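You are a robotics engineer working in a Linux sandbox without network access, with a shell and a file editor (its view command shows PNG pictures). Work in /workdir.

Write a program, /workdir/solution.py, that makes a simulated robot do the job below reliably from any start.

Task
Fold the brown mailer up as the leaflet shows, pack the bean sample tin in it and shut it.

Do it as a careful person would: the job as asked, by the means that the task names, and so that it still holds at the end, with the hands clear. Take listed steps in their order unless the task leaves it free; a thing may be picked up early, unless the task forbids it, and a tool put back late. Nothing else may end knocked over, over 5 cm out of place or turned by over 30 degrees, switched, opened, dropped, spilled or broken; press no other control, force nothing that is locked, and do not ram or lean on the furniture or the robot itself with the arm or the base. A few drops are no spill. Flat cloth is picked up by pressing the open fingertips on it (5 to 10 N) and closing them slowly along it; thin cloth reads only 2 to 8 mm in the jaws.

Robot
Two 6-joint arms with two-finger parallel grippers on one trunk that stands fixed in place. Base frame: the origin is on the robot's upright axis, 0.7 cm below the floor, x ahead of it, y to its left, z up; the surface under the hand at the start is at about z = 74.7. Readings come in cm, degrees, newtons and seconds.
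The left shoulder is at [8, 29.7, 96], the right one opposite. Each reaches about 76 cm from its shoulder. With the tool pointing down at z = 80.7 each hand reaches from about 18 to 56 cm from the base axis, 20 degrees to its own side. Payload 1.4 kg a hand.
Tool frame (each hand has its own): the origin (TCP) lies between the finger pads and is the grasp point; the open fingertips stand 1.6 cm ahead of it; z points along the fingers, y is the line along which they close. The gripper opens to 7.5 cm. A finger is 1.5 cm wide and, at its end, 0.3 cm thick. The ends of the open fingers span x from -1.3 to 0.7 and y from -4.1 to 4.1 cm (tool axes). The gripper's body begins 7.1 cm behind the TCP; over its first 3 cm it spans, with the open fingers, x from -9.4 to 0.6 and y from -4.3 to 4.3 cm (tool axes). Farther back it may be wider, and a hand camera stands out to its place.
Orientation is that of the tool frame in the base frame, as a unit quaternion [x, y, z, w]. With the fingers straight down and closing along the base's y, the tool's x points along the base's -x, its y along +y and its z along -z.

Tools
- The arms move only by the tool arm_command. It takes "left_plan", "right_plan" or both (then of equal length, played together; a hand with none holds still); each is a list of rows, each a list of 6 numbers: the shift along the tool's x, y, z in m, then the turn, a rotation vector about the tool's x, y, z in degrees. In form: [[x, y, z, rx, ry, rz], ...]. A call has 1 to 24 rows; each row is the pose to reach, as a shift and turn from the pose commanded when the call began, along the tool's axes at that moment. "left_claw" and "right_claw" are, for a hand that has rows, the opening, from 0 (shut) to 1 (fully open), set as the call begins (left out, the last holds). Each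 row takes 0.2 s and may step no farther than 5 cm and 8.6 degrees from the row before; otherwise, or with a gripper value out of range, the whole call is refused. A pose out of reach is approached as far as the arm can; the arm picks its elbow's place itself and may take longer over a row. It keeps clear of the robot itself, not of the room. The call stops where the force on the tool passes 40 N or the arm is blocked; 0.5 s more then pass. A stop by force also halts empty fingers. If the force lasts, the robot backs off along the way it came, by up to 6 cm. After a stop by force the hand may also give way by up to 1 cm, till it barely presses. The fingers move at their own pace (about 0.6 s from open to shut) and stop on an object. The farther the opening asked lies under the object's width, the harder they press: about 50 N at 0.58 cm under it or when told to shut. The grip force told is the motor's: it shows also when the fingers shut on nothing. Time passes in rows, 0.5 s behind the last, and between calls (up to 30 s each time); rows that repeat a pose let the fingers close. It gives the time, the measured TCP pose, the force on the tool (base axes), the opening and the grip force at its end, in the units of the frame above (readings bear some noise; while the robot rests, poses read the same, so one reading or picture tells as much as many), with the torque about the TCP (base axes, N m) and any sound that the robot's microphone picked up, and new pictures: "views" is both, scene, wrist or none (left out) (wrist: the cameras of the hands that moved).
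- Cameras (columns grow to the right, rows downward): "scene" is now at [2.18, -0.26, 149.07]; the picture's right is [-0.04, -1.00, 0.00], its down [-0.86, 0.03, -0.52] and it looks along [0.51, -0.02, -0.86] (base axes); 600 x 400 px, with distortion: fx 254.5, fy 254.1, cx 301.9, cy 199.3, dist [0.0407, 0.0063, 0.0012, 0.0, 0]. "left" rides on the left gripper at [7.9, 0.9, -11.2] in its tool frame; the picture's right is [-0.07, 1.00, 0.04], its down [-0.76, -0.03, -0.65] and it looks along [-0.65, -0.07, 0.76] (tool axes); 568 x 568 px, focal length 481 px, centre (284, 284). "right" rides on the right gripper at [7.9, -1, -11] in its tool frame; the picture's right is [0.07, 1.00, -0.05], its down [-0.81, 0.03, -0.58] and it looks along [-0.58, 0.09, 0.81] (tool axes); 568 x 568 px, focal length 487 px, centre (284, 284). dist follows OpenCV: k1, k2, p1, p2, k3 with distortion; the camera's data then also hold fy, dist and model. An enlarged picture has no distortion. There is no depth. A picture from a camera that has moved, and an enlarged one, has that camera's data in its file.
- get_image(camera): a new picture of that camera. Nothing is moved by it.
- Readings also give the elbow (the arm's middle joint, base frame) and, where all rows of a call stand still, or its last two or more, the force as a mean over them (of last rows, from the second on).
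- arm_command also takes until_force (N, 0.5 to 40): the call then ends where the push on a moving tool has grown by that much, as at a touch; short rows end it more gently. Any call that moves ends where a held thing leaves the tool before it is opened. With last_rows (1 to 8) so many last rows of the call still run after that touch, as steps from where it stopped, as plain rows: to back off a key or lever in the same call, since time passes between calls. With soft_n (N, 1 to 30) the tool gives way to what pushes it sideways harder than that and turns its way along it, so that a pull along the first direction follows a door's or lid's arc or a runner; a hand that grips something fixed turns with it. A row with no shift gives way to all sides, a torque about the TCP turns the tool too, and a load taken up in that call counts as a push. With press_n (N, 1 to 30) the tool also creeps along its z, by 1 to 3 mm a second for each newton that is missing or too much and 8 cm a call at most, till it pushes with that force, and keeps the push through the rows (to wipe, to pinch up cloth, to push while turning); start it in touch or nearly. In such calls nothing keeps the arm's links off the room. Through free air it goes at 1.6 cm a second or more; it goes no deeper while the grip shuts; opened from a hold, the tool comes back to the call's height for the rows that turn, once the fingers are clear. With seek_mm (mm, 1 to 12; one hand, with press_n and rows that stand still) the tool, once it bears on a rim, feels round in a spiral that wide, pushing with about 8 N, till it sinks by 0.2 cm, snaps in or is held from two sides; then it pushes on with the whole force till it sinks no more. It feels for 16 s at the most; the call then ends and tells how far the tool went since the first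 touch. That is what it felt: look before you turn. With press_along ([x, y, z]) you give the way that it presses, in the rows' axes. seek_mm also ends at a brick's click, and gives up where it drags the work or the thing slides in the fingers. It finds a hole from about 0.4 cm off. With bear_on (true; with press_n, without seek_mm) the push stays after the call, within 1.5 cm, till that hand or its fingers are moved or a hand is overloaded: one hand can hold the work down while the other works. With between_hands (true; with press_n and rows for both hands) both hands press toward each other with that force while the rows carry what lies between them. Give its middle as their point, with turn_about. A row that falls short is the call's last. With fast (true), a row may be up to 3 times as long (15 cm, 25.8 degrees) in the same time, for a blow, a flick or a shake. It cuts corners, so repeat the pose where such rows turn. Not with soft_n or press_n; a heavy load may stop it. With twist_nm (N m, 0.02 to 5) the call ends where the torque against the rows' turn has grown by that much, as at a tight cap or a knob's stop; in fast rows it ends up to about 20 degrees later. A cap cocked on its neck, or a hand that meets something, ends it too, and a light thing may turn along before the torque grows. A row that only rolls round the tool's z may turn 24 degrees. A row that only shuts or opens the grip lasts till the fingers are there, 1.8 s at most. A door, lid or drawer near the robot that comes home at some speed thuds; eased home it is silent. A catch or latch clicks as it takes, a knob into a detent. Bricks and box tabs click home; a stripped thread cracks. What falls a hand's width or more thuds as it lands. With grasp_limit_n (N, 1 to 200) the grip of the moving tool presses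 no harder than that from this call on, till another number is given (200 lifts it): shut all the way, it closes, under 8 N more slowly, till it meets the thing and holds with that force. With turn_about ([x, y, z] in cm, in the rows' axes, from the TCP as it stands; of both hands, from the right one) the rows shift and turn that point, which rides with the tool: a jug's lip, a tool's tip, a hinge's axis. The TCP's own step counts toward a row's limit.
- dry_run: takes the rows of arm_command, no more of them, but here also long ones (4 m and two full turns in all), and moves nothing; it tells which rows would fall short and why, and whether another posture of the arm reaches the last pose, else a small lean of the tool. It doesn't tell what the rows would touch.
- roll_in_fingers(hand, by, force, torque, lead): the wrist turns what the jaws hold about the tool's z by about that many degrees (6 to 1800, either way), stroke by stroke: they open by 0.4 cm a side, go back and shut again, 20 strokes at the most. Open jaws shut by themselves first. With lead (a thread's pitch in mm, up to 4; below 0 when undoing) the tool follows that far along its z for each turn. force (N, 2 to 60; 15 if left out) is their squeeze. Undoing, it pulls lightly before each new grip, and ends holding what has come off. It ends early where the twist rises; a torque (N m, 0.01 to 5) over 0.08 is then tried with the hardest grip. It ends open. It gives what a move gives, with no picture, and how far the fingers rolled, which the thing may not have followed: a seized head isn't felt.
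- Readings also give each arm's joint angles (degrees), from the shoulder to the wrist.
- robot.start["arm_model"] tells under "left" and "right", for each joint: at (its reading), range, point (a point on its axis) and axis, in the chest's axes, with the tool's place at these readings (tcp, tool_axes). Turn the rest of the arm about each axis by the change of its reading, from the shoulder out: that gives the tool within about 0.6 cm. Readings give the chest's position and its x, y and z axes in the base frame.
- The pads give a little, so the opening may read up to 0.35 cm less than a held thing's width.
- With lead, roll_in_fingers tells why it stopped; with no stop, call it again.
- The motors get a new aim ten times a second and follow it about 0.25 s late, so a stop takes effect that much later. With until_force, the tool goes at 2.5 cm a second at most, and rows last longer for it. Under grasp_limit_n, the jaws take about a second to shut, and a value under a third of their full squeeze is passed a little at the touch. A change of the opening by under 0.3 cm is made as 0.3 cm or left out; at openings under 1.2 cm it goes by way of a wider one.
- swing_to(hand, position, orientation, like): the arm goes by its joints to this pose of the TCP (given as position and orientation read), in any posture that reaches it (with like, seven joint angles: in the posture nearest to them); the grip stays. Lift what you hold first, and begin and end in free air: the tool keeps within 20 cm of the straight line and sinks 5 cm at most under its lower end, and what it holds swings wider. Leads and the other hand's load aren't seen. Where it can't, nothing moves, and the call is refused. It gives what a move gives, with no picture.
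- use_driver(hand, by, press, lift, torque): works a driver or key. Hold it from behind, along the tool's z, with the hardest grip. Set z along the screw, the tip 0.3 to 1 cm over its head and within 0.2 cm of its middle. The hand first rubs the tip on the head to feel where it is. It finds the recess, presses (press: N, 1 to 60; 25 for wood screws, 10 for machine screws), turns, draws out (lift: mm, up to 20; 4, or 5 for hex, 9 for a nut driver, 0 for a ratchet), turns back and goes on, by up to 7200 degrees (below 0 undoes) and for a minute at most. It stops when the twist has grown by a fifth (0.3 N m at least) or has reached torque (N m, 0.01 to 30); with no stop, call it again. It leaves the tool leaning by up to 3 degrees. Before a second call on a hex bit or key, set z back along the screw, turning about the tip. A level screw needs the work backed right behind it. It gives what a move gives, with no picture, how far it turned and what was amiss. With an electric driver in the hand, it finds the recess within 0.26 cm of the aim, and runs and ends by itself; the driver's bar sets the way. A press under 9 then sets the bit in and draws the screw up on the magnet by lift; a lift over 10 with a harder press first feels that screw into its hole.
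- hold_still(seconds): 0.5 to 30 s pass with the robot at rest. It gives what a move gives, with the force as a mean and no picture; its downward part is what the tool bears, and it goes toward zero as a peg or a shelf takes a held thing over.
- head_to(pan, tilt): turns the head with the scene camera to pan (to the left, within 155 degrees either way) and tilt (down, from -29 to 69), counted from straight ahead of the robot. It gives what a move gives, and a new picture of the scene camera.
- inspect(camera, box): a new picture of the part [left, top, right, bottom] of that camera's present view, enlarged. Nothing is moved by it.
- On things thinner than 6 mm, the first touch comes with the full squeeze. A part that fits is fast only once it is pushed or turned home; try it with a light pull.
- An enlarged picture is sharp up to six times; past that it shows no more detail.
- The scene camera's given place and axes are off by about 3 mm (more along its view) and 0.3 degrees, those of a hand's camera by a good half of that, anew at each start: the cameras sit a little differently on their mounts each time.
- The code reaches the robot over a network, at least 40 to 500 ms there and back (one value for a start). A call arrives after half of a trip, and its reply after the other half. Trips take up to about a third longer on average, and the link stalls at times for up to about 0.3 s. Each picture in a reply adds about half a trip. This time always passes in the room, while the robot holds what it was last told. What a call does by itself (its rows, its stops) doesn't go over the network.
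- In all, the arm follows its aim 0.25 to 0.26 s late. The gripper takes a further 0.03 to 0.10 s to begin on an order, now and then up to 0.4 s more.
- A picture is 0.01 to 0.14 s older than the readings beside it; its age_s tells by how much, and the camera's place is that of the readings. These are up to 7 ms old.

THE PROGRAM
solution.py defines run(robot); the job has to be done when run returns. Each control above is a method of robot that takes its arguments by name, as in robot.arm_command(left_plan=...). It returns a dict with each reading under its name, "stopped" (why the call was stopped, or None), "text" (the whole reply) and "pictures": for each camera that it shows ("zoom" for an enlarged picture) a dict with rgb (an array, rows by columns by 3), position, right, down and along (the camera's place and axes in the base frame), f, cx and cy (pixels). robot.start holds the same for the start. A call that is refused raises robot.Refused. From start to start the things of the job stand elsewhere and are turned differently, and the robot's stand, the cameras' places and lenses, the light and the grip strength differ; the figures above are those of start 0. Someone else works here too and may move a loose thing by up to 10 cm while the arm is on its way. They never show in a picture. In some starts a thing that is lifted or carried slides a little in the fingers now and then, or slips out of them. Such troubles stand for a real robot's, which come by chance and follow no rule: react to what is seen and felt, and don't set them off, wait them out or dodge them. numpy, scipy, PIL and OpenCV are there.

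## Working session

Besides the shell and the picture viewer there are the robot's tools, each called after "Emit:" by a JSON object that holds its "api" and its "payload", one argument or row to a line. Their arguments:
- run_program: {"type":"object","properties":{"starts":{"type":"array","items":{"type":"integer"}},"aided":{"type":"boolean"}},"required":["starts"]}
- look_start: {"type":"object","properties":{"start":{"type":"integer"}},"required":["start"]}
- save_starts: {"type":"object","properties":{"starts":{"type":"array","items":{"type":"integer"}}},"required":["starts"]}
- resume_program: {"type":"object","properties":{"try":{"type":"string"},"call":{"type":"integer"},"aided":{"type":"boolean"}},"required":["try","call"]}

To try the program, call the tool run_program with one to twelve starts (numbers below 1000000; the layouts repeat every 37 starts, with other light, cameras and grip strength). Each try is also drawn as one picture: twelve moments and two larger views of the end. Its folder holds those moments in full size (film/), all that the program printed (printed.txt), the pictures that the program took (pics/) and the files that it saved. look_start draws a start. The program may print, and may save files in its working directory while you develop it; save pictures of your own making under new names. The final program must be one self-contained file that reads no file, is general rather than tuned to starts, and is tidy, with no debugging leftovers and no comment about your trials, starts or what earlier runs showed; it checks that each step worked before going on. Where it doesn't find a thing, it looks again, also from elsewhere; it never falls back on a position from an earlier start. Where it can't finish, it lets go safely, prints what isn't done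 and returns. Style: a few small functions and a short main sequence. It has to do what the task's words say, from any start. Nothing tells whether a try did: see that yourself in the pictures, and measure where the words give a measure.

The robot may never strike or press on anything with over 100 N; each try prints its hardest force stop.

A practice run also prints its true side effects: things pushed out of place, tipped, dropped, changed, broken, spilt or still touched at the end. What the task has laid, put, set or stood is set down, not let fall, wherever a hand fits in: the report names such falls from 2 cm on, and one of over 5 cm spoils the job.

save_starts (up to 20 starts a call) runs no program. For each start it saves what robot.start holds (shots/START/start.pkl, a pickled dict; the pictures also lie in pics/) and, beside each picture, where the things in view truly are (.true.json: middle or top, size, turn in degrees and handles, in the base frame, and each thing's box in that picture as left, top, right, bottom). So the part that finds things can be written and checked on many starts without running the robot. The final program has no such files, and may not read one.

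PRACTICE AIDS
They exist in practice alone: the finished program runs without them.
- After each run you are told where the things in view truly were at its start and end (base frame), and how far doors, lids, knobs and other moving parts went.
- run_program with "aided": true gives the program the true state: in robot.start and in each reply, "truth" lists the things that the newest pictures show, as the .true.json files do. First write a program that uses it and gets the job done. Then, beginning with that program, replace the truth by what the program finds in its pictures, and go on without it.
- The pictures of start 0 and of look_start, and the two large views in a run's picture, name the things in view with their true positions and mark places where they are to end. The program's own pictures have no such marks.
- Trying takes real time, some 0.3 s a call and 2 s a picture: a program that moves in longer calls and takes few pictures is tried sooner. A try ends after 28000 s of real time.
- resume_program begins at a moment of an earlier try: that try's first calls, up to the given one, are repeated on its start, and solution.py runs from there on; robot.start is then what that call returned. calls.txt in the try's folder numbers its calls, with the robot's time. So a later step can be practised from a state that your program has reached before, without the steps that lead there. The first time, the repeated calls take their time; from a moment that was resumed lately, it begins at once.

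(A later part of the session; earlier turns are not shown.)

Emit:
{"api": "run_program", "payload": {
  "starts": [39,74,75,77,78,80,84,85,89,91,92,93],
  "aided": true
}}

```text
start 39: the program ran to its end; ended at 1884 s after 765 calls; force stops 0; side effects: none; picture: runs/114_start39/film.png
truly, at the start (base frame, cm): brown mailer middle [27.5, 22.9, 74.9], turned -75.0 degrees; bean sample tin middle [63.4, 22.1, 76.4], turned 79.0 degrees; brown mailer inside top [27.9, 23.0, 75.0], turned -75.0 degrees; brown mailer left inner wall middle [22.1, 43.1, 74.9], turned to 0.0 degrees (shut 90.0, open 0.0); brown mailer left back ear middle [33.3, 38.5, 74.9], turned to 0.0 degrees (shut 90.0, open 0.0); brown mailer left wall top middle [22.9, 39.8, 74.9], turned to 0.0 degrees (shut 90.0, open 0.0); brown mailer left outer wall middle [23.9, 36.4, 74.9], turned to 0.0 degrees (shut 90.0, open 0.0); leaflet middle [43.8, 64.9, 88.0], turned -28.0 degrees; brown mailer left lid wing middle [43.3, 39.7, 74.9], turned to 0.0 degrees (shut 90.0, open 0.0); brown mailer back wall middle [37.0, 25.5, 74.9], turned to -0.0 degrees (shut 90.0, open 0.0); brown mailer lid middle [46.3, 28.0, 74.9], turned to -0.0 degrees (shut 90.0, open 0.0); brown mailer front wall middle [18.1, 20.3, 74.9], turned to 0.0 degrees (shut 90.0, open 0.0); brown mailer tuck flap middle [55.3, 30.4, 74.9], turned to -0.0 degrees (shut 90.0, open 0.0); brown mailer right back ear middle [40.4, 12.4, 74.9], turned to 0.0 degrees (shut 90.0, open 0.0); brown mailer right lid wing middle [49.6, 16.4, 74.9], turned to 0.0 degrees (shut 90.0, open 0.0); brown mailer right inner wall middle [33.0, 2.7, 74.9], turned to 0.0 degrees (shut 90.0, open 0.0)
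truly, at the end (base frame, cm): brown mailer middle [41.7, 9.7, 74.9], turned -92.0 degrees; bean sample tin middle [41.2, 10.6, 76.8], turned 88.0 degrees; brown mailer inside top [42.1, 9.6, 75.1], turned -92.0 degrees; leaflet middle [43.8, 64.9, 88.0], turned -28.0 degrees
truly, parts that move: brown mailer left inner wall turns from 90 (shut) to 0 (open) degrees: 0 at the start, 0 to 110.8 on the way, 84.9 at the end; brown mailer left back ear turns from 90 (shut) to 0 (open) degrees: 0 at the start, -5.2 to 172 on the way, 89.6 at the end; brown mailer left wall top turns from 90 (shut) to 0 (open) degrees: 0 at the start, -0.4 to 99.5 on the way, 94.8 at the end; brown mailer left outer wall turns from 90 (shut) to 0 (open) degrees: 0 at the start, 0 to 90.5 on the way, 89.6 at the end; brown mailer left lid wing turns from 90 (shut) to 0 (open) degrees: 0 at the start, 0 to 161.6 on the way, 89.8 at the end; brown mailer back wall turns from 90 (shut) to 0 (open) degrees: -0 at the start, -0 to 138.7 on the way, 90.9 at the end; brown mailer lid turns from 90 (shut) to 0 (open) degrees: -0 at the start, -29.3 to 91.1 on the way, 91.1 at the end; brown mailer front wall turns from 90 (shut) to 0 (open) degrees: 0 at the start, 0 to 92 on the way, 89.4 at the end
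END 2516s

start 74: the program ran to its end; ended at 1724 s after 684 calls; force stops 0; side effects: none; picture: runs/114_start74/film.png
truly, at the start (base frame, cm): brown mailer middle [40.6, 20.1, 73.2], turned -98.0 degrees; bean sample tin middle [40.4, -21.3, 74.7], turned -19.0 degrees; brown mailer inside top [41.0, 20.1, 73.3], turned -98.0 degrees; brown mailer right inner wall middle [37.6, -0.5, 73.2], turned to 0.0 degrees (shut 90.0, open 0.0); brown mailer right front ear middle [29.1, 8.2, 73.2], turned to -0.0 degrees (shut 90.0, open 0.0); brown mailer right wall top middle [38.0, 2.8, 73.2], turned to 0.0 degrees (shut 90.0, open 0.0); brown mailer right outer wall middle [38.6, 6.3, 73.2], turned to 0.0 degrees (shut 90.0, open 0.0); brown mailer right back ear middle [48.2, 5.4, 73.2], turned to 0.0 degrees (shut 90.0, open 0.0); brown mailer left front ear middle [33.0, 34.9, 73.2], turned to -0.0 degrees (shut 90.0, open 0.0); brown mailer front wall middle [30.9, 21.6, 73.2], turned to 0.0 degrees (shut 90.0, open 0.0); brown mailer left inner wall middle [43.6, 40.8, 73.2], turned to 0.0 degrees (shut 90.0, open 0.0); brown mailer left wall top middle [43.1, 37.5, 73.2], turned to 0.0 degrees (shut 90.0, open 0.0); brown mailer left outer wall middle [42.6, 34.0, 73.2], turned to 0.0 degrees (shut 90.0, open 0.0); brown mailer right lid wing middle [58.2, 5.4, 73.2], turned to 0.0 degrees (shut 90.0, open 0.0); brown mailer back wall middle [50.3, 18.7, 73.2], turned to -0.0 degrees (shut 90.0, open 0.0); brown mailer lid middle [59.8, 17.3, 73.2], turned to -0.0 degrees (shut 90.0, open 0.0)
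truly, at the end (base frame, cm): brown mailer middle [42.0, -0.1, 73.2], turned -89.0 degrees
truly, parts that move: brown mailer right inner wall turns from 90 (shut) to 0 (open) degrees: 0 at the start, 0 to 109.6 on the way, 85.3 at the end; brown mailer right front ear turns from 90 (shut) to 0 (open) degrees: -0 at the start, -0 to 164.8 on the way, 89.6 at the end; brown mailer right wall top turns from 90 (shut) to 0 (open) degrees: 0 at the start, 0 to 99.5 on the way, 94.9 at the end; brown mailer right outer wall turns from 90 (shut) to 0 (open) degrees: 0 at the start, 0 to 90.4 on the way, 89.6 at the end; brown mailer right back ear turns from 90 (shut) to 0 (open) degrees: 0 at the start, -1.2 to 159.9 on the way, 89.6 at the end; brown mailer left front ear turns from 90 (shut) to 0 (open) degrees: -0 at the start, -0 to 167.2 on the way, 89.6 at the end; brown mailer front wall turns from 90 (shut) to 0 (open) degrees: 0 at the start, 0 to 92 on the way, 89.4 at the end; brown mailer left inner wall turns from 90 (shut) to 0 (open) degrees: 0 at the start, 0 to 105.3 on the way, 86.2 at the end
END 2292s

start 75: the program ran to its end; ended at 1937 s after 788 calls; force stops 0; side effects: none; picture: runs/114_start75/film.png
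truly, at the start (base frame, cm): brown mailer middle [41.1, 19.9, 74.3], turned -22.0 degrees; bean sample tin middle [69.8, 0.4, 75.8], turned -65.0 degrees; brown mailer inside top [41.3, 20.2, 74.4], turned -22.0 degrees; brown mailer left back ear middle [32.4, 33.9, 74.3], turned to 0.0 degrees (shut 90.0, open 0.0); brown mailer back wall middle [44.9, 29.0, 74.3], turned to -0.0 degrees (shut 90.0, open 0.0); brown mailer left lid wing middle [37.4, 42.6, 74.3], turned to 0.0 degrees (shut 90.0, open 0.0); brown mailer left outer wall middle [28.2, 25.2, 74.3], turned to 0.0 degrees (shut 90.0, open 0.0); brown mailer lid middle [48.5, 37.9, 74.3], turned to -0.0 degrees (shut 90.0, open 0.0); brown mailer left wall top middle [25.0, 26.5, 74.3], turned to 0.0 degrees (shut 90.0, open 0.0); brown mailer left inner wall middle [21.8, 27.8, 74.3], turned to 0.0 degrees (shut 90.0, open 0.0); brown mailer left front ear middle [25.0, 16.0, 74.3], turned to -0.0 degrees (shut 90.0, open 0.0); brown mailer tuck flap middle [52.1, 46.4, 74.3], turned to -0.0 degrees (shut 90.0, open 0.0); brown mailer front wall middle [37.4, 10.8, 74.3], turned to 0.0 degrees (shut 90.0, open 0.0); brown mailer right back ear middle [57.3, 23.7, 74.3], turned to 0.0 degrees (shut 90.0, open 0.0); brown mailer right lid wing middle [59.8, 33.4, 74.3], turned to 0.0 degrees (shut 90.0, open 0.0); brown mailer right outer wall middle [54.1, 14.6, 74.3], turned to 0.0 degrees (shut 90.0, open 0.0)
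truly, at the end (base frame, cm): brown mailer middle [40.7, 8.7, 74.3], turned -93.0 degrees; bean sample tin middle [40.1, 9.4, 76.1], turned -92.0 degrees
truly, parts that move: brown mailer left back ear turns from 90 (shut) to 0 (open) degrees: 0 at the start, -5 to 168.1 on the way, 89.6 at the end; brown mailer back wall turns from 90 (shut) to 0 (open) degrees: -0 at the start, -0 to 138.6 on the way, 90.9 at the end; brown mailer left lid wing turns from 90 (shut) to 0 (open) degrees: 0 at the start, 0 to 162.1 on the way, 89.4 at the end; brown mailer left outer wall turns from 90 (shut) to 0 (open) degrees: 0 at the start, 0 to 90.4 on the way, 89.6 at the end; brown mailer lid turns from 90 (shut) to 0 (open) degrees: -0 at the start, -27.2 to 91.2 on the way, 91.2 at the end; brown mailer left wall top turns from 90 (shut) to 0 (open) degrees: 0 at the start, -0.3 to 108.9 on the way, 94.9 at the end; brown mailer left inner wall turns from 90 (shut) to 0 (open) degrees: 0 at the start, 0 to 110.8 on the way, 84.8 at the end; brown mailer left front ear turns from 90 (shut) to 0 (open) degrees: -0 at the start, -0 to 163.2 on the way, 89.6 at the end
END 2511s

start 77: the program ran to its end; ended at 1866 s after 690 calls; force stops 0; side effects: none; picture: runs/114_start77/film.png
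truly, at the start (base frame, cm): brown mailer middle [37.5, -1.5, 74.4], turned -86.0 degrees; bean sample tin middle [57.6, -26.7, 75.9], turned -24.0 degrees; brown mailer inside top [37.9, -1.5, 74.5], turned -86.0 degrees; brown mailer left inner wall middle [36.1, 19.4, 74.4], turned to 0.0 degrees (shut 90.0, open 0.0); brown mailer left wall top middle [36.3, 15.9, 74.4], turned to 0.0 degrees (shut 90.0, open 0.0); brown mailer right inner wall middle [38.9, -22.4, 74.4], turned to 0.0 degrees (shut 90.0, open 0.0); brown mailer left outer wall middle [36.5, 12.5, 74.4], turned to 0.0 degrees (shut 90.0, open 0.0); brown mailer right wall top middle [38.6, -18.9, 74.4], turned to 0.0 degrees (shut 90.0, open 0.0); brown mailer right front ear middle [28.7, -15.6, 74.4], turned to -0.0 degrees (shut 90.0, open 0.0); brown mailer left back ear middle [46.2, 12.6, 74.4], turned to 0.0 degrees (shut 90.0, open 0.0); brown mailer left front ear middle [26.9, 11.3, 74.4], turned to -0.0 degrees (shut 90.0, open 0.0); brown mailer right outer wall middle [38.4, -15.5, 74.4], turned to 0.0 degrees (shut 90.0, open 0.0)
truly, at the end (base frame, cm): brown mailer middle [41.6, 1.0, 74.4], turned -90.0 degrees; brown mailer inside top [42.0, 1.0, 74.5], turned -90.0 degrees
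truly, parts that move: brown mailer left inner wall turns from 90 (shut) to 0 (open) degrees: 0 at the start, 0 to 111.2 on the way, 85.4 at the end; brown mailer left wall top turns from 90 (shut) to 0 (open) degrees: 0 at the start, -0.3 to 103.9 on the way, 94.9 at the end; brown mailer right inner wall turns from 90 (shut) to 0 (open) degrees: 0 at the start, -0.1 to 110.1 on the way, 87.6 at the end; brown mailer left outer wall turns from 90 (shut) to 0 (open) degrees: 0 at the start, 0 to 90.5 on the way, 89.6 at the end; brown mailer right wall top turns from 90 (shut) to 0 (open) degrees: 0 at the start, 0 to 99.4 on the way, 91.8 at the end; brown mailer right front ear turns from 90 (shut) to 0 (open) degrees: -0 at the start, -0 to 166.6 on the way, 89.6 at the end; brown mailer left back ear turns from 90 (shut) to 0 (open) degrees: 0 at the start, -6.1 to 172 on the way, 89.6 at the end; brown mailer left front ear turns from 90 (shut) to 0 (open) degrees: -0 at the start, -0 to 165.6 on the way, 89.6 at the end
END 2507s

start 78: the program ran to its end; ended at 1756 s after 640 calls; force stops 0; side effects: none; picture: runs/114_start78/film.png
truly, at the start (base frame, cm): brown mailer middle [34.8, 10.8, 73.4], turned -18.0 degrees; bean sample tin middle [58.4, -18.2, 74.9], turned 92.0 degrees; brown mailer inside top [34.9, 11.2, 73.5], turned -18.0 degrees; brown mailer back wall middle [37.9, 20.1, 73.4], turned to -0.0 degrees (shut 90.0, open 0.0); brown mailer left back ear middle [25.0, 24.3, 73.4], turned to 0.0 degrees (shut 90.0, open 0.0); brown mailer lid middle [40.9, 29.3, 73.4], turned to -0.0 degrees (shut 90.0, open 0.0); brown mailer left lid wing middle [29.5, 33.2, 73.4], turned to 0.0 degrees (shut 90.0, open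 0.0); brown mailer left outer wall middle [21.5, 15.2, 73.4], turned to 0.0 degrees (shut 90.0, open 0.0); brown mailer left wall top middle [18.2, 16.4, 73.4], turned to 0.0 degrees (shut 90.0, open 0.0); brown mailer right back ear middle [50.6, 15.7, 73.4], turned to 0.0 degrees (shut 90.0, open 0.0); brown mailer right lid wing middle [52.4, 25.6, 73.4], turned to 0.0 degrees (shut 90.0, open 0.0); brown mailer tuck flap middle [43.9, 38.1, 73.4], turned to -0.0 degrees (shut 90.0, open 0.0); brown mailer front wall middle [31.7, 1.5, 73.4], turned to 0.0 degrees (shut 90.0, open 0.0); brown mailer right outer wall middle [48.0, 6.4, 73.4], turned to 0.0 degrees (shut 90.0, open 0.0); brown mailer left front ear middle [18.9, 5.9, 73.4], turned to -0.0 degrees (shut 90.0, open 0.0); brown mailer right wall top middle [51.3, 5.3, 73.4], turned to 0.0 degrees (shut 90.0, open 0.0)
truly, at the end (base frame, cm): brown mailer middle [42.7, 1.1, 73.4], turned -91.0 degrees; bean sample tin middle [60.3, -33.6, 74.9], turned 121.0 degrees
truly, parts that move: brown mailer back wall turns from 90 (shut) to 0 (open) degrees: -0 at the start, -0 to 137.1 on the way, 89.8 at the end; brown mailer left back ear turns from 90 (shut) to 0 (open) degrees: 0 at the start, -8.4 to 169.5 on the way, 89.6 at the end; brown mailer lid turns from 90 (shut) to 0 (open) degrees: -0 at the start, -23.9 to 8.4 on the way, -9.3 at the end; brown mailer left lid wing turns from 90 (shut) to 0 (open) degrees: 0 at the start, -14.2 to 0.1 on the way, -2.1 at the end; brown mailer left outer wall turns from 90 (shut) to 0 (open) degrees: 0 at the start, 0 to 90.5 on the way, 89.6 at the end; brown mailer left wall top turns from 90 (shut) to 0 (open) degrees: 0 at the start, -0.3 to 104.6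 on the way, 91.4 at the end; brown mailer right back ear turns from 90 (shut) to 0 (open) degrees: 0 at the start, -1.1 to 158.8 on the way, 89.6 at the end; brown mailer right lid wing turns from 90 (shut) to 0 (open) degrees: 0 at the start, 0 to 5.8 on the way, 1.2 at the end
EXC Failed('could not pack the tin') [('main', 2118), ('pack', 1972), ('ensure', 1851)]
END 2241s

start 80: the program ran to its end; ended at 1988 s after 737 calls; force stops 0; side effects: none; picture: runs/114_start80/film.png
truly, at the start (base frame, cm): brown mailer middle [45.3, -1.1, 74.0], turned -55.0 degrees; bean sample tin middle [64.2, -27.4, 75.6], turned 135.0 degrees; brown mailer inside top [45.6, -0.9, 74.2], turned -55.0 degrees; brown mailer left front ear middle [29.7, 4.4, 74.0], turned to -0.0 degrees (shut 90.0, open 0.0); brown mailer left outer wall middle [37.3, 10.4, 74.0], turned to 0.0 degrees (shut 90.0, open 0.0); brown mailer left wall top middle [35.3, 13.2, 74.0], turned to 0.0 degrees (shut 90.0, open 0.0); brown mailer left inner wall middle [33.3, 16.1, 74.0], turned to 0.0 degrees (shut 90.0, open 0.0); brown mailer front wall middle [37.3, -6.7, 74.0], turned to 0.0 degrees (shut 90.0, open 0.0); brown mailer left back ear middle [45.5, 15.5, 74.0], turned to 0.0 degrees (shut 90.0, open 0.0); brown mailer right front ear middle [45.1, -17.7, 74.0], turned to -0.0 degrees (shut 90.0, open 0.0); brown mailer back wall middle [53.4, 4.5, 74.0], turned to -0.0 degrees (shut 90.0, open 0.0); brown mailer left lid wing middle [54.5, 20.0, 74.0], turned to 0.0 degrees (shut 90.0, open 0.0); brown mailer right outer wall middle [53.3, -12.5, 74.0], turned to 0.0 degrees (shut 90.0, open 0.0); brown mailer lid middle [61.2, 10.1, 74.0], turned to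 -0.0 degrees (shut 90.0, open 0.0); brown mailer right wall top middle [55.3, -15.4, 74.0], turned to 0.0 degrees (shut 90.0, open 0.0); brown mailer right back ear middle [61.0, -6.6, 74.0], turned to 0.0 degrees (shut 90.0, open 0.0)
truly, at the end (base frame, cm): brown mailer middle [41.4, 2.4, 74.0], turned -90.0 degrees; bean sample tin middle [41.2, 3.0, 75.9], turned -90.0 degrees
truly, parts that move: brown mailer left front ear turns from 90 (shut) to 0 (open) degrees: -0 at the start, -0 to 167.1 on the way, 89.6 at the end; brown mailer left outer wall turns from 90 (shut) to 0 (open) degrees: 0 at the start, 0 to 90.5 on the way, 89.6 at the end; brown mailer left wall top turns from 90 (shut) to 0 (open) degrees: 0 at the start, -0.3 to 102.4 on the way, 93.9 at the end; brown mailer left inner wall turns from 90 (shut) to 0 (open) degrees: 0 at the start, 0 to 110.8 on the way, 85.4 at the end; brown mailer front wall turns from 90 (shut) to 0 (open) degrees: 0 at the start, 0 to 92 on the way, 89.5 at the end; brown mailer left back ear turns from 90 (shut) to 0 (open) degrees: 0 at the start, -6.2 to 170.9 on the way, 89.6 at the end; brown mailer right front ear turns from 90 (shut) to 0 (open) degrees: -0 at the start, -0 to 161.2 on the way, 89.6 at the end; brown mailer back wall turns from 90 (shut) to 0 (open) degrees: -0 at the start, -0 to 138.9 on the way, 90.9 at the end
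END 2575s

start 84: the program ran to its end; ended at 2028 s after 740 calls; force stops 2, the hardest at 44 N; side effects: none; picture: runs/114_start84/film.png
truly, at the start (base frame, cm): brown mailer middle [43.0, 7.8, 73.4], turned -48.0 degrees; bean sample tin middle [70.7, 3.5, 74.9], turned 148.0 degrees; brown mailer inside top [43.3, 8.1, 73.5], turned -48.0 degrees; brown mailer left wall top middle [31.2, 20.8, 73.4], turned to 0.0 degrees (shut 90.0, open 0.0); brown mailer left outer wall middle [33.6, 18.2, 73.4], turned to 0.0 degrees (shut 90.0, open 0.0); brown mailer left inner wall middle [28.9, 23.3, 73.4], turned to 0.0 degrees (shut 90.0, open 0.0); brown mailer left front ear middle [26.8, 11.3, 73.4], turned to -0.0 degrees (shut 90.0, open 0.0); brown mailer front wall middle [35.7, 1.3, 73.4], turned to 0.0 degrees (shut 90.0, open 0.0); brown mailer right front ear middle [44.9, -8.6, 73.4], turned to -0.0 degrees (shut 90.0, open 0.0); brown mailer left back ear middle [41.1, 24.3, 73.4], turned to 0.0 degrees (shut 90.0, open 0.0); brown mailer right outer wall middle [52.4, -2.5, 73.4], turned to 0.0 degrees (shut 90.0, open 0.0); brown mailer back wall middle [50.3, 14.4, 73.4], turned to -0.0 degrees (shut 90.0, open 0.0); brown mailer right wall top middle [54.7, -5.1, 73.4], turned to 0.0 degrees (shut 90.0, open 0.0); brown mailer right inner wall middle [57.1, -7.6, 73.4], turned to 0.0 degrees (shut 90.0, open 0.0); brown mailer left lid wing middle [49.4, 30.0, 73.4], turned to 0.0 degrees (shut 90.0, open 0.0); brown mailer lid middle [57.4, 20.9, 73.4], turned to -0.0 degrees (shut 90.0, open 0.0)
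truly, at the end (base frame, cm): brown mailer middle [41.0, 8.7, 73.4], turned -89.0 degrees
truly, parts that move: brown mailer left wall top turns from 90 (shut) to 0 (open) degrees: 0 at the start, -0.3 to 105.3 on the way, 94.9 at the end; brown mailer left outer wall turns from 90 (shut) to 0 (open) degrees: 0 at the start, -0.1 to 90.5 on the way, 89.6 at the end; brown mailer left inner wall turns from 90 (shut) to 0 (open) degrees: 0 at the start, 0 to 105.8 on the way, 85.3 at the end; brown mailer left front ear turns from 90 (shut) to 0 (open) degrees: -0 at the start, -0 to 168.1 on the way, 89.6 at the end; brown mailer front wall turns from 90 (shut) to 0 (open) degrees: 0 at the start, 0 to 92 on the way, 89.3 at the end; brown mailer right front ear turns from 90 (shut) to 0 (open) degrees: -0 at the start, -0 to 162.1 on the way, 89.6 at the end; brown mailer left back ear turns from 90 (shut) to 0 (open) degrees: 0 at the start, -5.6 to 171.2 on the way, 89.6 at the end; brown mailer right outer wall turns from 90 (shut) to 0 (open) degrees: 0 at the start, 0 to 90.4 on the way, 89.6 at the end
END 2581s

start 85: the program ran to its end; ended at 1785 s after 719 calls; force stops 0; side effects: none; picture: runs/114_start85/film.png
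truly, at the start (base frame, cm): brown mailer middle [29.8, 6.3, 73.6], turned -39.0 degrees; bean sample tin middle [62.7, 9.0, 75.2], turned 149.0 degrees; brown mailer inside top [30.1, 6.6, 73.8], turned -39.0 degrees; brown mailer back wall middle [36.0, 13.9, 73.6], turned to -0.0 degrees (shut 90.0, open 0.0); brown mailer lid middle [42.1, 21.4, 73.6], turned to -0.0 degrees (shut 90.0, open 0.0); brown mailer left back ear middle [25.5, 22.3, 73.6], turned to 0.0 degrees (shut 90.0, open 0.0); brown mailer left lid wing middle [32.8, 29.1, 73.6], turned to 0.0 degrees (shut 90.0, open 0.0); brown mailer tuck flap middle [47.9, 28.6, 73.6], turned to -0.0 degrees (shut 90.0, open 0.0); brown mailer left outer wall middle [19.0, 15.1, 73.6], turned to 0.0 degrees (shut 90.0, open 0.0); brown mailer right lid wing middle [51.5, 13.9, 73.6], turned to 0.0 degrees (shut 90.0, open 0.0); brown mailer right back ear middle [46.4, 5.3, 73.6], turned to 0.0 degrees (shut 90.0, open 0.0); brown mailer right front ear middle [34.2, -9.7, 73.6], turned to -0.0 degrees (shut 90.0, open 0.0); brown mailer front wall middle [23.7, -1.3, 73.6], turned to 0.0 degrees (shut 90.0, open 0.0); brown mailer right outer wall middle [40.7, -2.5, 73.6], turned to 0.0 degrees (shut 90.0, open 0.0); brown mailer right wall top middle [43.4, -4.7, 73.6], turned to 0.0 degrees (shut 90.0, open 0.0); brown mailer right inner wall middle [46.1, -6.9, 73.6], turned to 0.0 degrees (shut 90.0, open 0.0)
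truly, at the end (base frame, cm): 
truly, parts that move: brown mailer back wall turns from 90 (shut) to 0 (open) degrees: -0 at the start, -0 to 138.8 on the way, 90.9 at the end; brown mailer lid turns from 90 (shut) to 0 (open) degrees: -0 at the start, -25.5 to 91.2 on the way, 91.2 at the end; brown mailer left back ear turns from 90 (shut) to 0 (open) degrees: 0 at the start, -5.8 to 171.8 on the way, 89.6 at the end; brown mailer left lid wing turns from 90 (shut) to 0 (open) degrees: 0 at the start, 0 to 162.6 on the way, 90.4 at the end; brown mailer tuck flap turns from 90 (shut) to 0 (open) degrees: -0 at the start, -0.1 to 113.5 on the way, 88.4 at the end; brown mailer left outer wall turns from 90 (shut) to 0 (open) degrees: 0 at the start, 0 to 90.5 on the way, 89.6 at the end; brown mailer right lid wing turns from 90 (shut) to 0 (open) degrees: 0 at the start, 0 to 169.1 on the way, 92.6 at the end; brown mailer right back ear turns from 90 (shut) to 0 (open) degrees: 0 at the start, -2.7 to 159.5 on the way, 89.6 at the end
END 2400s

start 89: the program ran to its end; ended at 1702 s after 689 calls; force stops 0; side effects: none; picture: runs/114_start89/film.png
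truly, at the start (base frame, cm): brown mailer middle [42.0, 17.8, 73.8], turned -93.0 degrees; bean sample tin middle [52.7, -18.1, 75.4], turned 7.0 degrees; brown mailer inside top [42.4, 17.8, 74.0], turned -93.0 degrees; brown mailer front wall middle [32.2, 18.4, 73.8], turned to 0.0 degrees (shut 90.0, open 0.0); brown mailer left front ear middle [33.1, 31.8, 73.8], turned to -0.0 degrees (shut 90.0, open 0.0); brown mailer left outer wall middle [42.7, 31.8, 73.8], turned to 0.0 degrees (shut 90.0, open 0.0); brown mailer left wall top middle [42.9, 35.3, 73.8], turned to 0.0 degrees (shut 90.0, open 0.0); brown mailer right front ear middle [31.6, 4.9, 73.8], turned to -0.0 degrees (shut 90.0, open 0.0); brown mailer back wall middle [51.8, 17.3, 73.8], turned to -0.0 degrees (shut 90.0, open 0.0); brown mailer right outer wall middle [41.3, 3.9, 73.8], turned to 0.0 degrees (shut 90.0, open 0.0); brown mailer left inner wall middle [43.1, 38.7, 73.8], turned to 0.0 degrees (shut 90.0, open 0.0); brown mailer left back ear middle [52.4, 30.8, 73.8], turned to 0.0 degrees (shut 90.0, open 0.0); brown mailer right wall top middle [41.1, 0.4, 73.8], turned to 0.0 degrees (shut 90.0, open 0.0); brown mailer right back ear middle [50.9, 3.9, 73.8], turned to 0.0 degrees (shut 90.0, open 0.0); brown mailer right inner wall middle [40.9, -3.0, 73.8], turned to 0.0 degrees (shut 90.0, open 0.0); brown mailer lid middle [61.4, 16.8, 73.8], turned to -0.0 degrees (shut 90.0, open 0.0)
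truly, at the end (base frame, cm): brown mailer middle [41.8, 1.8, 73.8], turned -91.0 degrees
truly, parts that move: brown mailer front wall turns from 90 (shut) to 0 (open) degrees: 0 at the start, 0 to 92 on the way, 89.2 at the end; brown mailer left front ear turns from 90 (shut) to 0 (open) degrees: -0 at the start, -0 to 165 on the way, 89.6 at the end; brown mailer left outer wall turns from 90 (shut) to 0 (open) degrees: 0 at the start, 0 to 90.4 on the way, 89.6 at the end; brown mailer left wall top turns from 90 (shut) to 0 (open) degrees: 0 at the start, -0.2 to 102.8 on the way, 94.8 at the end; brown mailer right front ear turns from 90 (shut) to 0 (open) degrees: -0 at the start, -0.3 to 166 on the way, 89.6 at the end; brown mailer back wall turns from 90 (shut) to 0 (open) degrees: -0 at the start, -0 to 137.1 on the way, 91.2 at the end; brown mailer right outer wall turns from 90 (shut) to 0 (open) degrees: 0 at the start, -0.1 to 90.4 on the way, 89.6 at the end; brown mailer left inner wall turns from 90 (shut) to 0 (open) degrees: 0 at the start, 0 to 109.7 on the way, 84.7 at the end
END 2283s

start 91: the program ran to its end; ended at 1900 s after 726 calls; force stops 0; side effects: none; picture: runs/114_start91/film.png
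truly, at the start (base frame, cm): brown mailer middle [30.7, 11.9, 73.9], turned -9.0 degrees; bean sample tin middle [59.6, -8.2, 75.4], turned -93.0 degrees; brown mailer inside top [30.7, 12.3, 74.0], turned -9.0 degrees; brown mailer back wall middle [32.2, 21.6, 73.9], turned to -0.0 degrees (shut 90.0, open 0.0); brown mailer lid middle [33.6, 31.1, 73.9], turned to -0.0 degrees (shut 90.0, open 0.0); brown mailer right lid wing middle [45.6, 29.5, 73.9], turned to 0.0 degrees (shut 90.0, open 0.0); brown mailer right back ear middle [45.5, 19.4, 73.9], turned to 0.0 degrees (shut 90.0, open 0.0); brown mailer front wall middle [29.2, 2.3, 73.9], turned to 0.0 degrees (shut 90.0, open 0.0); brown mailer right front ear middle [42.5, 0.3, 73.9], turned to -0.0 degrees (shut 90.0, open 0.0); brown mailer tuck flap middle [35.0, 40.3, 73.9], turned to -0.0 degrees (shut 90.0, open 0.0); brown mailer right outer wall middle [44.5, 9.8, 73.9], turned to 0.0 degrees (shut 90.0, open 0.0); brown mailer left lid wing middle [21.7, 33.1, 73.9], turned to 0.0 degrees (shut 90.0, open 0.0); brown mailer left back ear middle [18.8, 23.6, 73.9], turned to 0.0 degrees (shut 90.0, open 0.0); brown mailer right wall top middle [47.9, 9.3, 73.9], turned to 0.0 degrees (shut 90.0, open 0.0); brown mailer right inner wall middle [51.3, 8.7, 73.9], turned to 0.0 degrees (shut 90.0, open 0.0); brown mailer left outer wall middle [16.8, 14.1, 73.9], turned to 0.0 degrees (shut 90.0, open 0.0)
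truly, at the end (base frame, cm): brown mailer middle [41.8, 2.2, 73.9], turned -87.0 degrees; bean sample tin middle [41.3, 3.5, 75.7], turned -87.0 degrees; brown mailer inside top [42.2, 2.2, 74.0], turned -87.0 degrees
truly, parts that move: brown mailer back wall turns from 90 (shut) to 0 (open) degrees: -0 at the start, -0 to 139.1 on the way, 90.8 at the end; brown mailer lid turns from 90 (shut) to 0 (open) degrees: -0 at the start, -29.6 to 91.2 on the way, 91.2 at the end; brown mailer right lid wing turns from 90 (shut) to 0 (open) degrees: 0 at the start, 0 to 170.6 on the way, 94.8 at the end; brown mailer right back ear turns from 90 (shut) to 0 (open) degrees: 0 at the start, -2 to 161.4 on the way, 89.6 at the end; brown mailer front wall turns from 90 (shut) to 0 (open) degrees: 0 at the start, 0 to 92 on the way, 89.4 at the end; brown mailer right front ear turns from 90 (shut) to 0 (open) degrees: -0 at the start, -0 to 168.5 on the way, 89.6 at the end; brown mailer tuck flap turns from 90 (shut) to 0 (open) degrees: -0 at the start, -1.5 to 113.9 on the way, 88.3 at the end; brown mailer right outer wall turns from 90 (shut) to 0 (open) degrees: 0 at the start, 0 to 90.4 on the way, 89.6 at the end
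END 2556s

start 92: the program ran to its end; ended at 1840 s after 736 calls; force stops 0; side effects: none; picture: runs/114_start92/film.png
truly, at the start (base frame, cm): brown mailer middle [36.6, 10.4, 74.5], turned -54.0 degrees; bean sample tin middle [54.8, -18.5, 76.0], turned -71.0 degrees; brown mailer inside top [36.9, 10.6, 74.6], turned -54.0 degrees; brown mailer left outer wall middle [28.3, 21.6, 74.5], turned to 0.0 degrees (shut 90.0, open 0.0); brown mailer left wall top middle [26.2, 24.5, 74.5], turned to 0.0 degrees (shut 90.0, open 0.0); brown mailer left front ear middle [20.8, 15.5, 74.5], turned to -0.0 degrees (shut 90.0, open 0.0); brown mailer left inner wall middle [24.2, 27.2, 74.5], turned to 0.0 degrees (shut 90.0, open 0.0); brown mailer left back ear middle [36.4, 27.0, 74.5], turned to 0.0 degrees (shut 90.0, open 0.0); brown mailer front wall middle [28.8, 4.6, 74.5], turned to 0.0 degrees (shut 90.0, open 0.0); brown mailer back wall middle [44.5, 16.2, 74.5], turned to -0.0 degrees (shut 90.0, open 0.0); brown mailer left lid wing middle [45.2, 31.7, 74.5], turned to 0.0 degrees (shut 90.0, open 0.0); brown mailer lid middle [52.3, 21.9, 74.5], turned to -0.0 degrees (shut 90.0, open 0.0); brown mailer right outer wall middle [44.9, -0.9, 74.5], turned to 0.0 degrees (shut 90.0, open 0.0); brown mailer right front ear middle [36.8, -6.2, 74.5], turned to -0.0 degrees (shut 90.0, open 0.0); brown mailer right back ear middle [52.4, 5.3, 74.5], turned to 0.0 degrees (shut 90.0, open 0.0); brown mailer right wall top middle [47.0, -3.7, 74.5], turned to 0.0 degrees (shut 90.0, open 0.0)
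truly, at the end (base frame, cm): brown mailer middle [41.5, 1.5, 74.5], turned -94.0 degrees; brown mailer inside top [41.9, 1.5, 74.6], turned -94.0 degrees
truly, parts that move: brown mailer left outer wall turns from 90 (shut) to 0 (open) degrees: 0 at the start, 0 to 90.5 on the way, 89.6 at the end; brown mailer left wall top turns from 90 (shut) to 0 (open) degrees: 0 at the start, -0.2 to 102.7 on the way, 94.9 at the end; brown mailer left front ear turns from 90 (shut) to 0 (open) degrees: -0 at the start, -0 to 167.4 on the way, 89.6 at the end; brown mailer left inner wall turns from 90 (shut) to 0 (open) degrees: 0 at the start, 0 to 111.2 on the way, 85.4 at the end; brown mailer left back ear turns from 90 (shut) to 0 (open) degrees: 0 at the start, -8 to 170.5 on the way, 89.6 at the end; brown mailer front wall turns from 90 (shut) to 0 (open) degrees: 0 at the start, 0 to 92 on the way, 89.5 at the end; brown mailer back wall turns from 90 (shut) to 0 (open) degrees: -0 at the start, -0 to 135.9 on the way, 90.7 at the end; brown mailer left lid wing turns from 90 (shut) to 0 (open) degrees: 0 at the start, -11.6 to 164.6 on the way, 90.7 at the end
END 2470s

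start 93: the program ran to its end; ended at 1967 s after 760 calls; force stops 0; side effects: none; picture: runs/114_start93/film.png
truly, at the start (base frame, cm): brown mailer middle [32.3, 12.7, 74.6], turned -45.0 degrees; bean sample tin middle [65.0, 18.4, 76.1], turned 39.0 degrees; brown mailer inside top [32.6, 13.0, 74.7], turned -45.0 degrees; brown mailer right front ear middle [35.0, -3.7, 74.6], turned to -0.0 degrees (shut 90.0, open 0.0); brown mailer front wall middle [25.4, 5.8, 74.6], turned to 0.0 degrees (shut 90.0, open 0.0); brown mailer left back ear middle [29.6, 29.1, 74.6], turned to 0.0 degrees (shut 90.0, open 0.0); brown mailer right outer wall middle [42.2, 2.8, 74.6], turned to 0.0 degrees (shut 90.0, open 0.0); brown mailer left outer wall middle [22.4, 22.6, 74.6], turned to 0.0 degrees (shut 90.0, open 0.0); brown mailer right wall top middle [44.6, 0.3, 74.6], turned to 0.0 degrees (shut 90.0, open 0.0); brown mailer left wall top middle [20.0, 25.1, 74.6], turned to 0.0 degrees (shut 90.0, open 0.0); brown mailer back wall middle [39.2, 19.6, 74.6], turned to -0.0 degrees (shut 90.0, open 0.0); brown mailer left lid wing middle [37.7, 35.1, 74.6], turned to 0.0 degrees (shut 90.0, open 0.0); brown mailer left inner wall middle [17.5, 27.5, 74.6], turned to 0.0 degrees (shut 90.0, open 0.0); brown mailer right inner wall middle [47.1, -2.1, 74.6], turned to 0.0 degrees (shut 90.0, open 0.0); brown mailer lid middle [46.1, 26.4, 74.6], turned to -0.0 degrees (shut 90.0, open 0.0); brown mailer right back ear middle [48.7, 10.0, 74.6], turned to 0.0 degrees (shut 90.0, open 0.0)
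truly, at the end (base frame, cm): brown mailer middle [41.7, 1.1, 74.6], turned -95.0 degrees; leaflet middle [51.6, 54.8, 87.7], turned -39.0 degrees
truly, parts that move: brown mailer right front ear turns from 90 (shut) to 0 (open) degrees: -0 at the start, -0.3 to 169.8 on the way, 89.6 at the end; brown mailer front wall turns from 90 (shut) to 0 (open) degrees: 0 at the start, 0 to 92 on the way, 89.3 at the end; brown mailer left back ear turns from 90 (shut) to 0 (open) degrees: 0 at the start, -8.3 to 172 on the way, 89.6 at the end; brown mailer right outer wall turns from 90 (shut) to 0 (open) degrees: 0 at the start, 0 to 90.8 on the way, 89.6 at the end; brown mailer left outer wall turns from 90 (shut) to 0 (open) degrees: 0 at the start, 0 to 90.5 on the way, 89.6 at the end; brown mailer right wall top turns from 90 (shut) to 0 (open) degrees: 0 at the start, -0.6 to 100.9 on the way, 90.9 at the end; brown mailer left wall top turns from 90 (shut) to 0 (open) degrees: 0 at the start, -0.3 to 104 on the way, 94.8 at the end; brown mailer back wall turns from 90 (shut) to 0 (open) degrees: -0 at the start, -0 to 137.6 on the way, 90.7 at the end
END 2577s
```

```bash
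cd /workdir && ./sm 114; ./ft 114 78 'pack the tin' | head -50; for d in runs/114_*; do tail -2 $d/full.txt | head -1 | cut -c1-150; done
```

```text
== start39
469 502 cycle 1.05 91.4 91.3 89.8 69.6 108.3 clicks 0
469 504 cycle 1.16 91.3 91.3 89.8 69.6 107.0 clicks 0
469 506 cycle 0.91 91.4 91.3 90.0 69.4 110.6 clicks 0
469 509 cycle 1.18 91.2 90.9 90.4 68.9 107.3 clicks 0
469 511 cycle 0.85 91.2 91.0 90.1 69.2 110.9 clicks 0
469 514 cycle 1.13 89.5 91.4 89.8 69.7 107.2 clicks 0
469 516 cycle 0.97 89.4 91.2 90.3 89.7 90.7 clicks 2
558 590 cycle 0.94 89.3 90.9 90.1 91.8 88.6 clicks 4
== start74
438 470 cycle 0.96 91.2 89.3 90.2 91.6 88.9 clicks 2
502 534 cycle 0.96 89.9 88.9 90.3 93.3 87.1 clicks 4
650 >> stopped in row 6 (left hand): the held thing left the tool
== start75
454 484 cycle 1.15 91.3 88.7 89.8 69.7 107.2 clicks 0
454 486 cycle 0.95 91.2 88.6 90.4 91.0 89.4 clicks 2
536 569 cycle 0.95 89.7 88.8 90.2 92.9 87.5 clicks 4
754 >> stopped in row 4 (right hand): the held thing left the tool
== start77
432 464 cycle 0.97 91.2 89.4 90.3 92.4 87.9 clicks 2
509 541 cycle 0.99 89.6 89.6 90.4 91.3 89.2 clicks 4
600 ARMS 0.7 40 47
600 ARMS -0.1 40 47
== start78
474 505 cycle 1.01 91.2 89.8 90.4 91.3 89.2 clicks 2
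537 568 cycle 1.01 89.8 89.8 90.4 91.4 89.0 clicks 4
582 Trying to pack the tin: the tin is not where it was
591 Trying to pack the tin: the tin is not where it was
599 Trying to pack the tin: the tin is not where it was
607 Trying to pack the tin: the tin is not where it was
615 Trying to pack the tin: the tin is not where it was
623 Trying to pack the tin: the tin is not where it was
631 Trying to pack the tin: the tin is not where it was
== start80
473 505 cycle 0.99 91.2 90.4 90.1 92.3 87.8 clicks 2
556 587 cycle 0.99 89.6 90.3 90.4 94.0 85.9 clicks 4
== start84
467 497 cycle 1.03 91.2 90.3 90.1 69.3 109.4 clicks 0
467 >> stopped in row 2 (right hand): the force on the tool passed its limit at 40 N (the readings are from after the stop)
467 498 cycle 0.86 91.2 90.4 90.4 67.8 112.2 clicks 0
467 500 cycle 1.05 91.2 90.5 90.3 69.1 108.9 clicks 0
467 503 cycle 1.01 89.8 87.2 90.4 90.6 89.8 clicks 2
555 >> stopped in row 8 (left hand): the force on the tool passed its limit at 44 N (the readings are from after the stop)
555 586 cycle 0.88 89.3 87.9 89.8 76.3 103.9 clicks 2
555 588 cycle 1.01 89.3 88.6 90.4 91.6 88.9 clicks 4
== start85
55 LIMIT left [ 23.1 61.3 84.7 -8.6 102.1 118. ]
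55 LIMIT left [ 27. 65.9 74.6 -2.5 104.8 118. ]
473 504 cycle 0.95 91.2 88.5 90.1 91.9 88.6 clicks 2
536 569 cycle 0.97 89.9 88.8 90.2 92.5 87.8 clicks 4
== start89
439 472 cycle 0.93 91.2 87.3 89.9 91.0 89.4 clicks 2
504 536 cycle 0.95 89.9 88.4 90.3 91.6 88.8 clicks 4
596 LIMIT right [-12.6 -34.3 83.7 81.3 88.6 -30.1]
624 LIMIT right [ 11.4 39. 135.1 -88. 24.4 -87.4]
655 >> stopped in row 6 (right hand): the held thing left the tool
== start91
479 511 cycle 1.05 91.2 89.4 90.3 69.0 109.6 clicks 0
479 513 cycle 0.94 91.2 89.4 90.1 89.4 91.0 clicks 2
545 577 cycle 0.97 89.8 89.5 89.9 90.7 89.7 clicks 4
663 LIMIT right [ 13.1 38.8 133.9 -87.5 23. -85.4]
== start92
488 521 cycle 0.96 91.2 88.6 90.0 91.6 88.6 clicks 2
553 586 cycle 0.96 88.7 88.7 89.7 91.0 89.4 clicks 4
702 >> stopped in row 7 (right hand): the held thing left the tool
== start93
479 511 cycle 1.01 91.2 89.4 90.0 69.3 109.3 clicks 0
479 513 cycle 0.99 91.2 89.2 90.4 91.5 88.9 clicks 2
545 578 cycle 0.96 89.8 89.4 90.1 92.8 87.6 clicks 4
697 LIMIT right [ 17. 32.2 147.3 -88. 45.5 -86. ]
## 582 pack the tin 2148s
 tin [60.2 -33.5 74.1 121.3] None
Trying to pack the tin: the tin is not where it was
 LOOK 18 moved [.1 -.1 .2] 
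## 591 pack the tin 2161s
 tin [60.2 -33.5 74.1 121.3] None
Trying to pack the tin: the tin is not where it was
 LOOK 19 moved [.1 0 .2] 
## 599 pack the tin 2173s
 tin [60.2 -33.5 74.1 121.3] None
Trying to pack the tin: the tin is not where it was
 LOOK 20 moved [.1 0 .2] 
## 607 pack the tin 2189s
 tin [60.2 -33.5 74.1 121.3] None
Trying to pack the tin: the tin is not where it was
 LOOK 21 moved [.1 0 .2] 
## 615 pack the tin 2203s
 tin [60.2 -33.5 74.1 121.3] None
Trying to pack the tin: the tin is not where it was
 LOOK 22 moved [.1 0 .2] 
## 623 pack the tin 2216s
 tin [60.2 -33.5 74.1 121.3] None
Trying to pack the tin: the tin is not where it was
 LOOK 23 moved [.1 0 .2] 
## 631 pack the tin 2229s
 tin [60.2 -33.5 74.1 121.3] None
Trying to pack the tin: the tin is not where it was
 LOOK 24 moved [.1 0 .2] 
  LOOK 28 moved [ 0.1 -0.  -0.9]  | vision 396 [-0.2 -0.1 -0.1] tuck 112/88
  LOOK 25 moved [-0.  -0.   0.1]  | vision 396 [-0.1  0.  -0.1] 
  LOOK 30 moved [ 0.1  0.3 -0.9]  | vision 403 [-0.4 -0.1  0.2] tuck 112/88
  LOOK 26 moved [ 0.1 -0.   0.4]  | vision 407 [-0.1  0.  -0.6] Rwing 120/96
EXC Failed('could not pack the tin') [('main', 2118), ('pack', 1972), ('ensure', 1851)]
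  LOOK 26 moved [0.  0.1 0.1]  | vision 402 [-0.1 -0.1  0.2] Rwing 120/94
  LOOK 27 moved [ 0.1  0.1 -0. ]  | vision 381 [-0.1 -0.1  0. ] 
  LOOK 25 moved [ 0.1  0.  -0.4]  | vision 385 [-0.2 -0.   0.2] tuck 114/88
  LOOK 25 moved [-0.   0.1  0.7]  | vision 401 [-0.1  0.  -0.4] Rwing 118/93
  LOOK 25 moved [ 0.1  0.  -0.1]  | vision 398 [-0.2 -0.   0.1] 
  LOOK 25 moved [-0.   0.1 -0.1]  | vision 397 [-0.1 -0.1  0.1] 
  LOOK 27 moved [ 0.1  0.1 -0.2]  | vision 398 [-0.2 -0.1  0.2] tuck 113/88 Rwing 99/93
```

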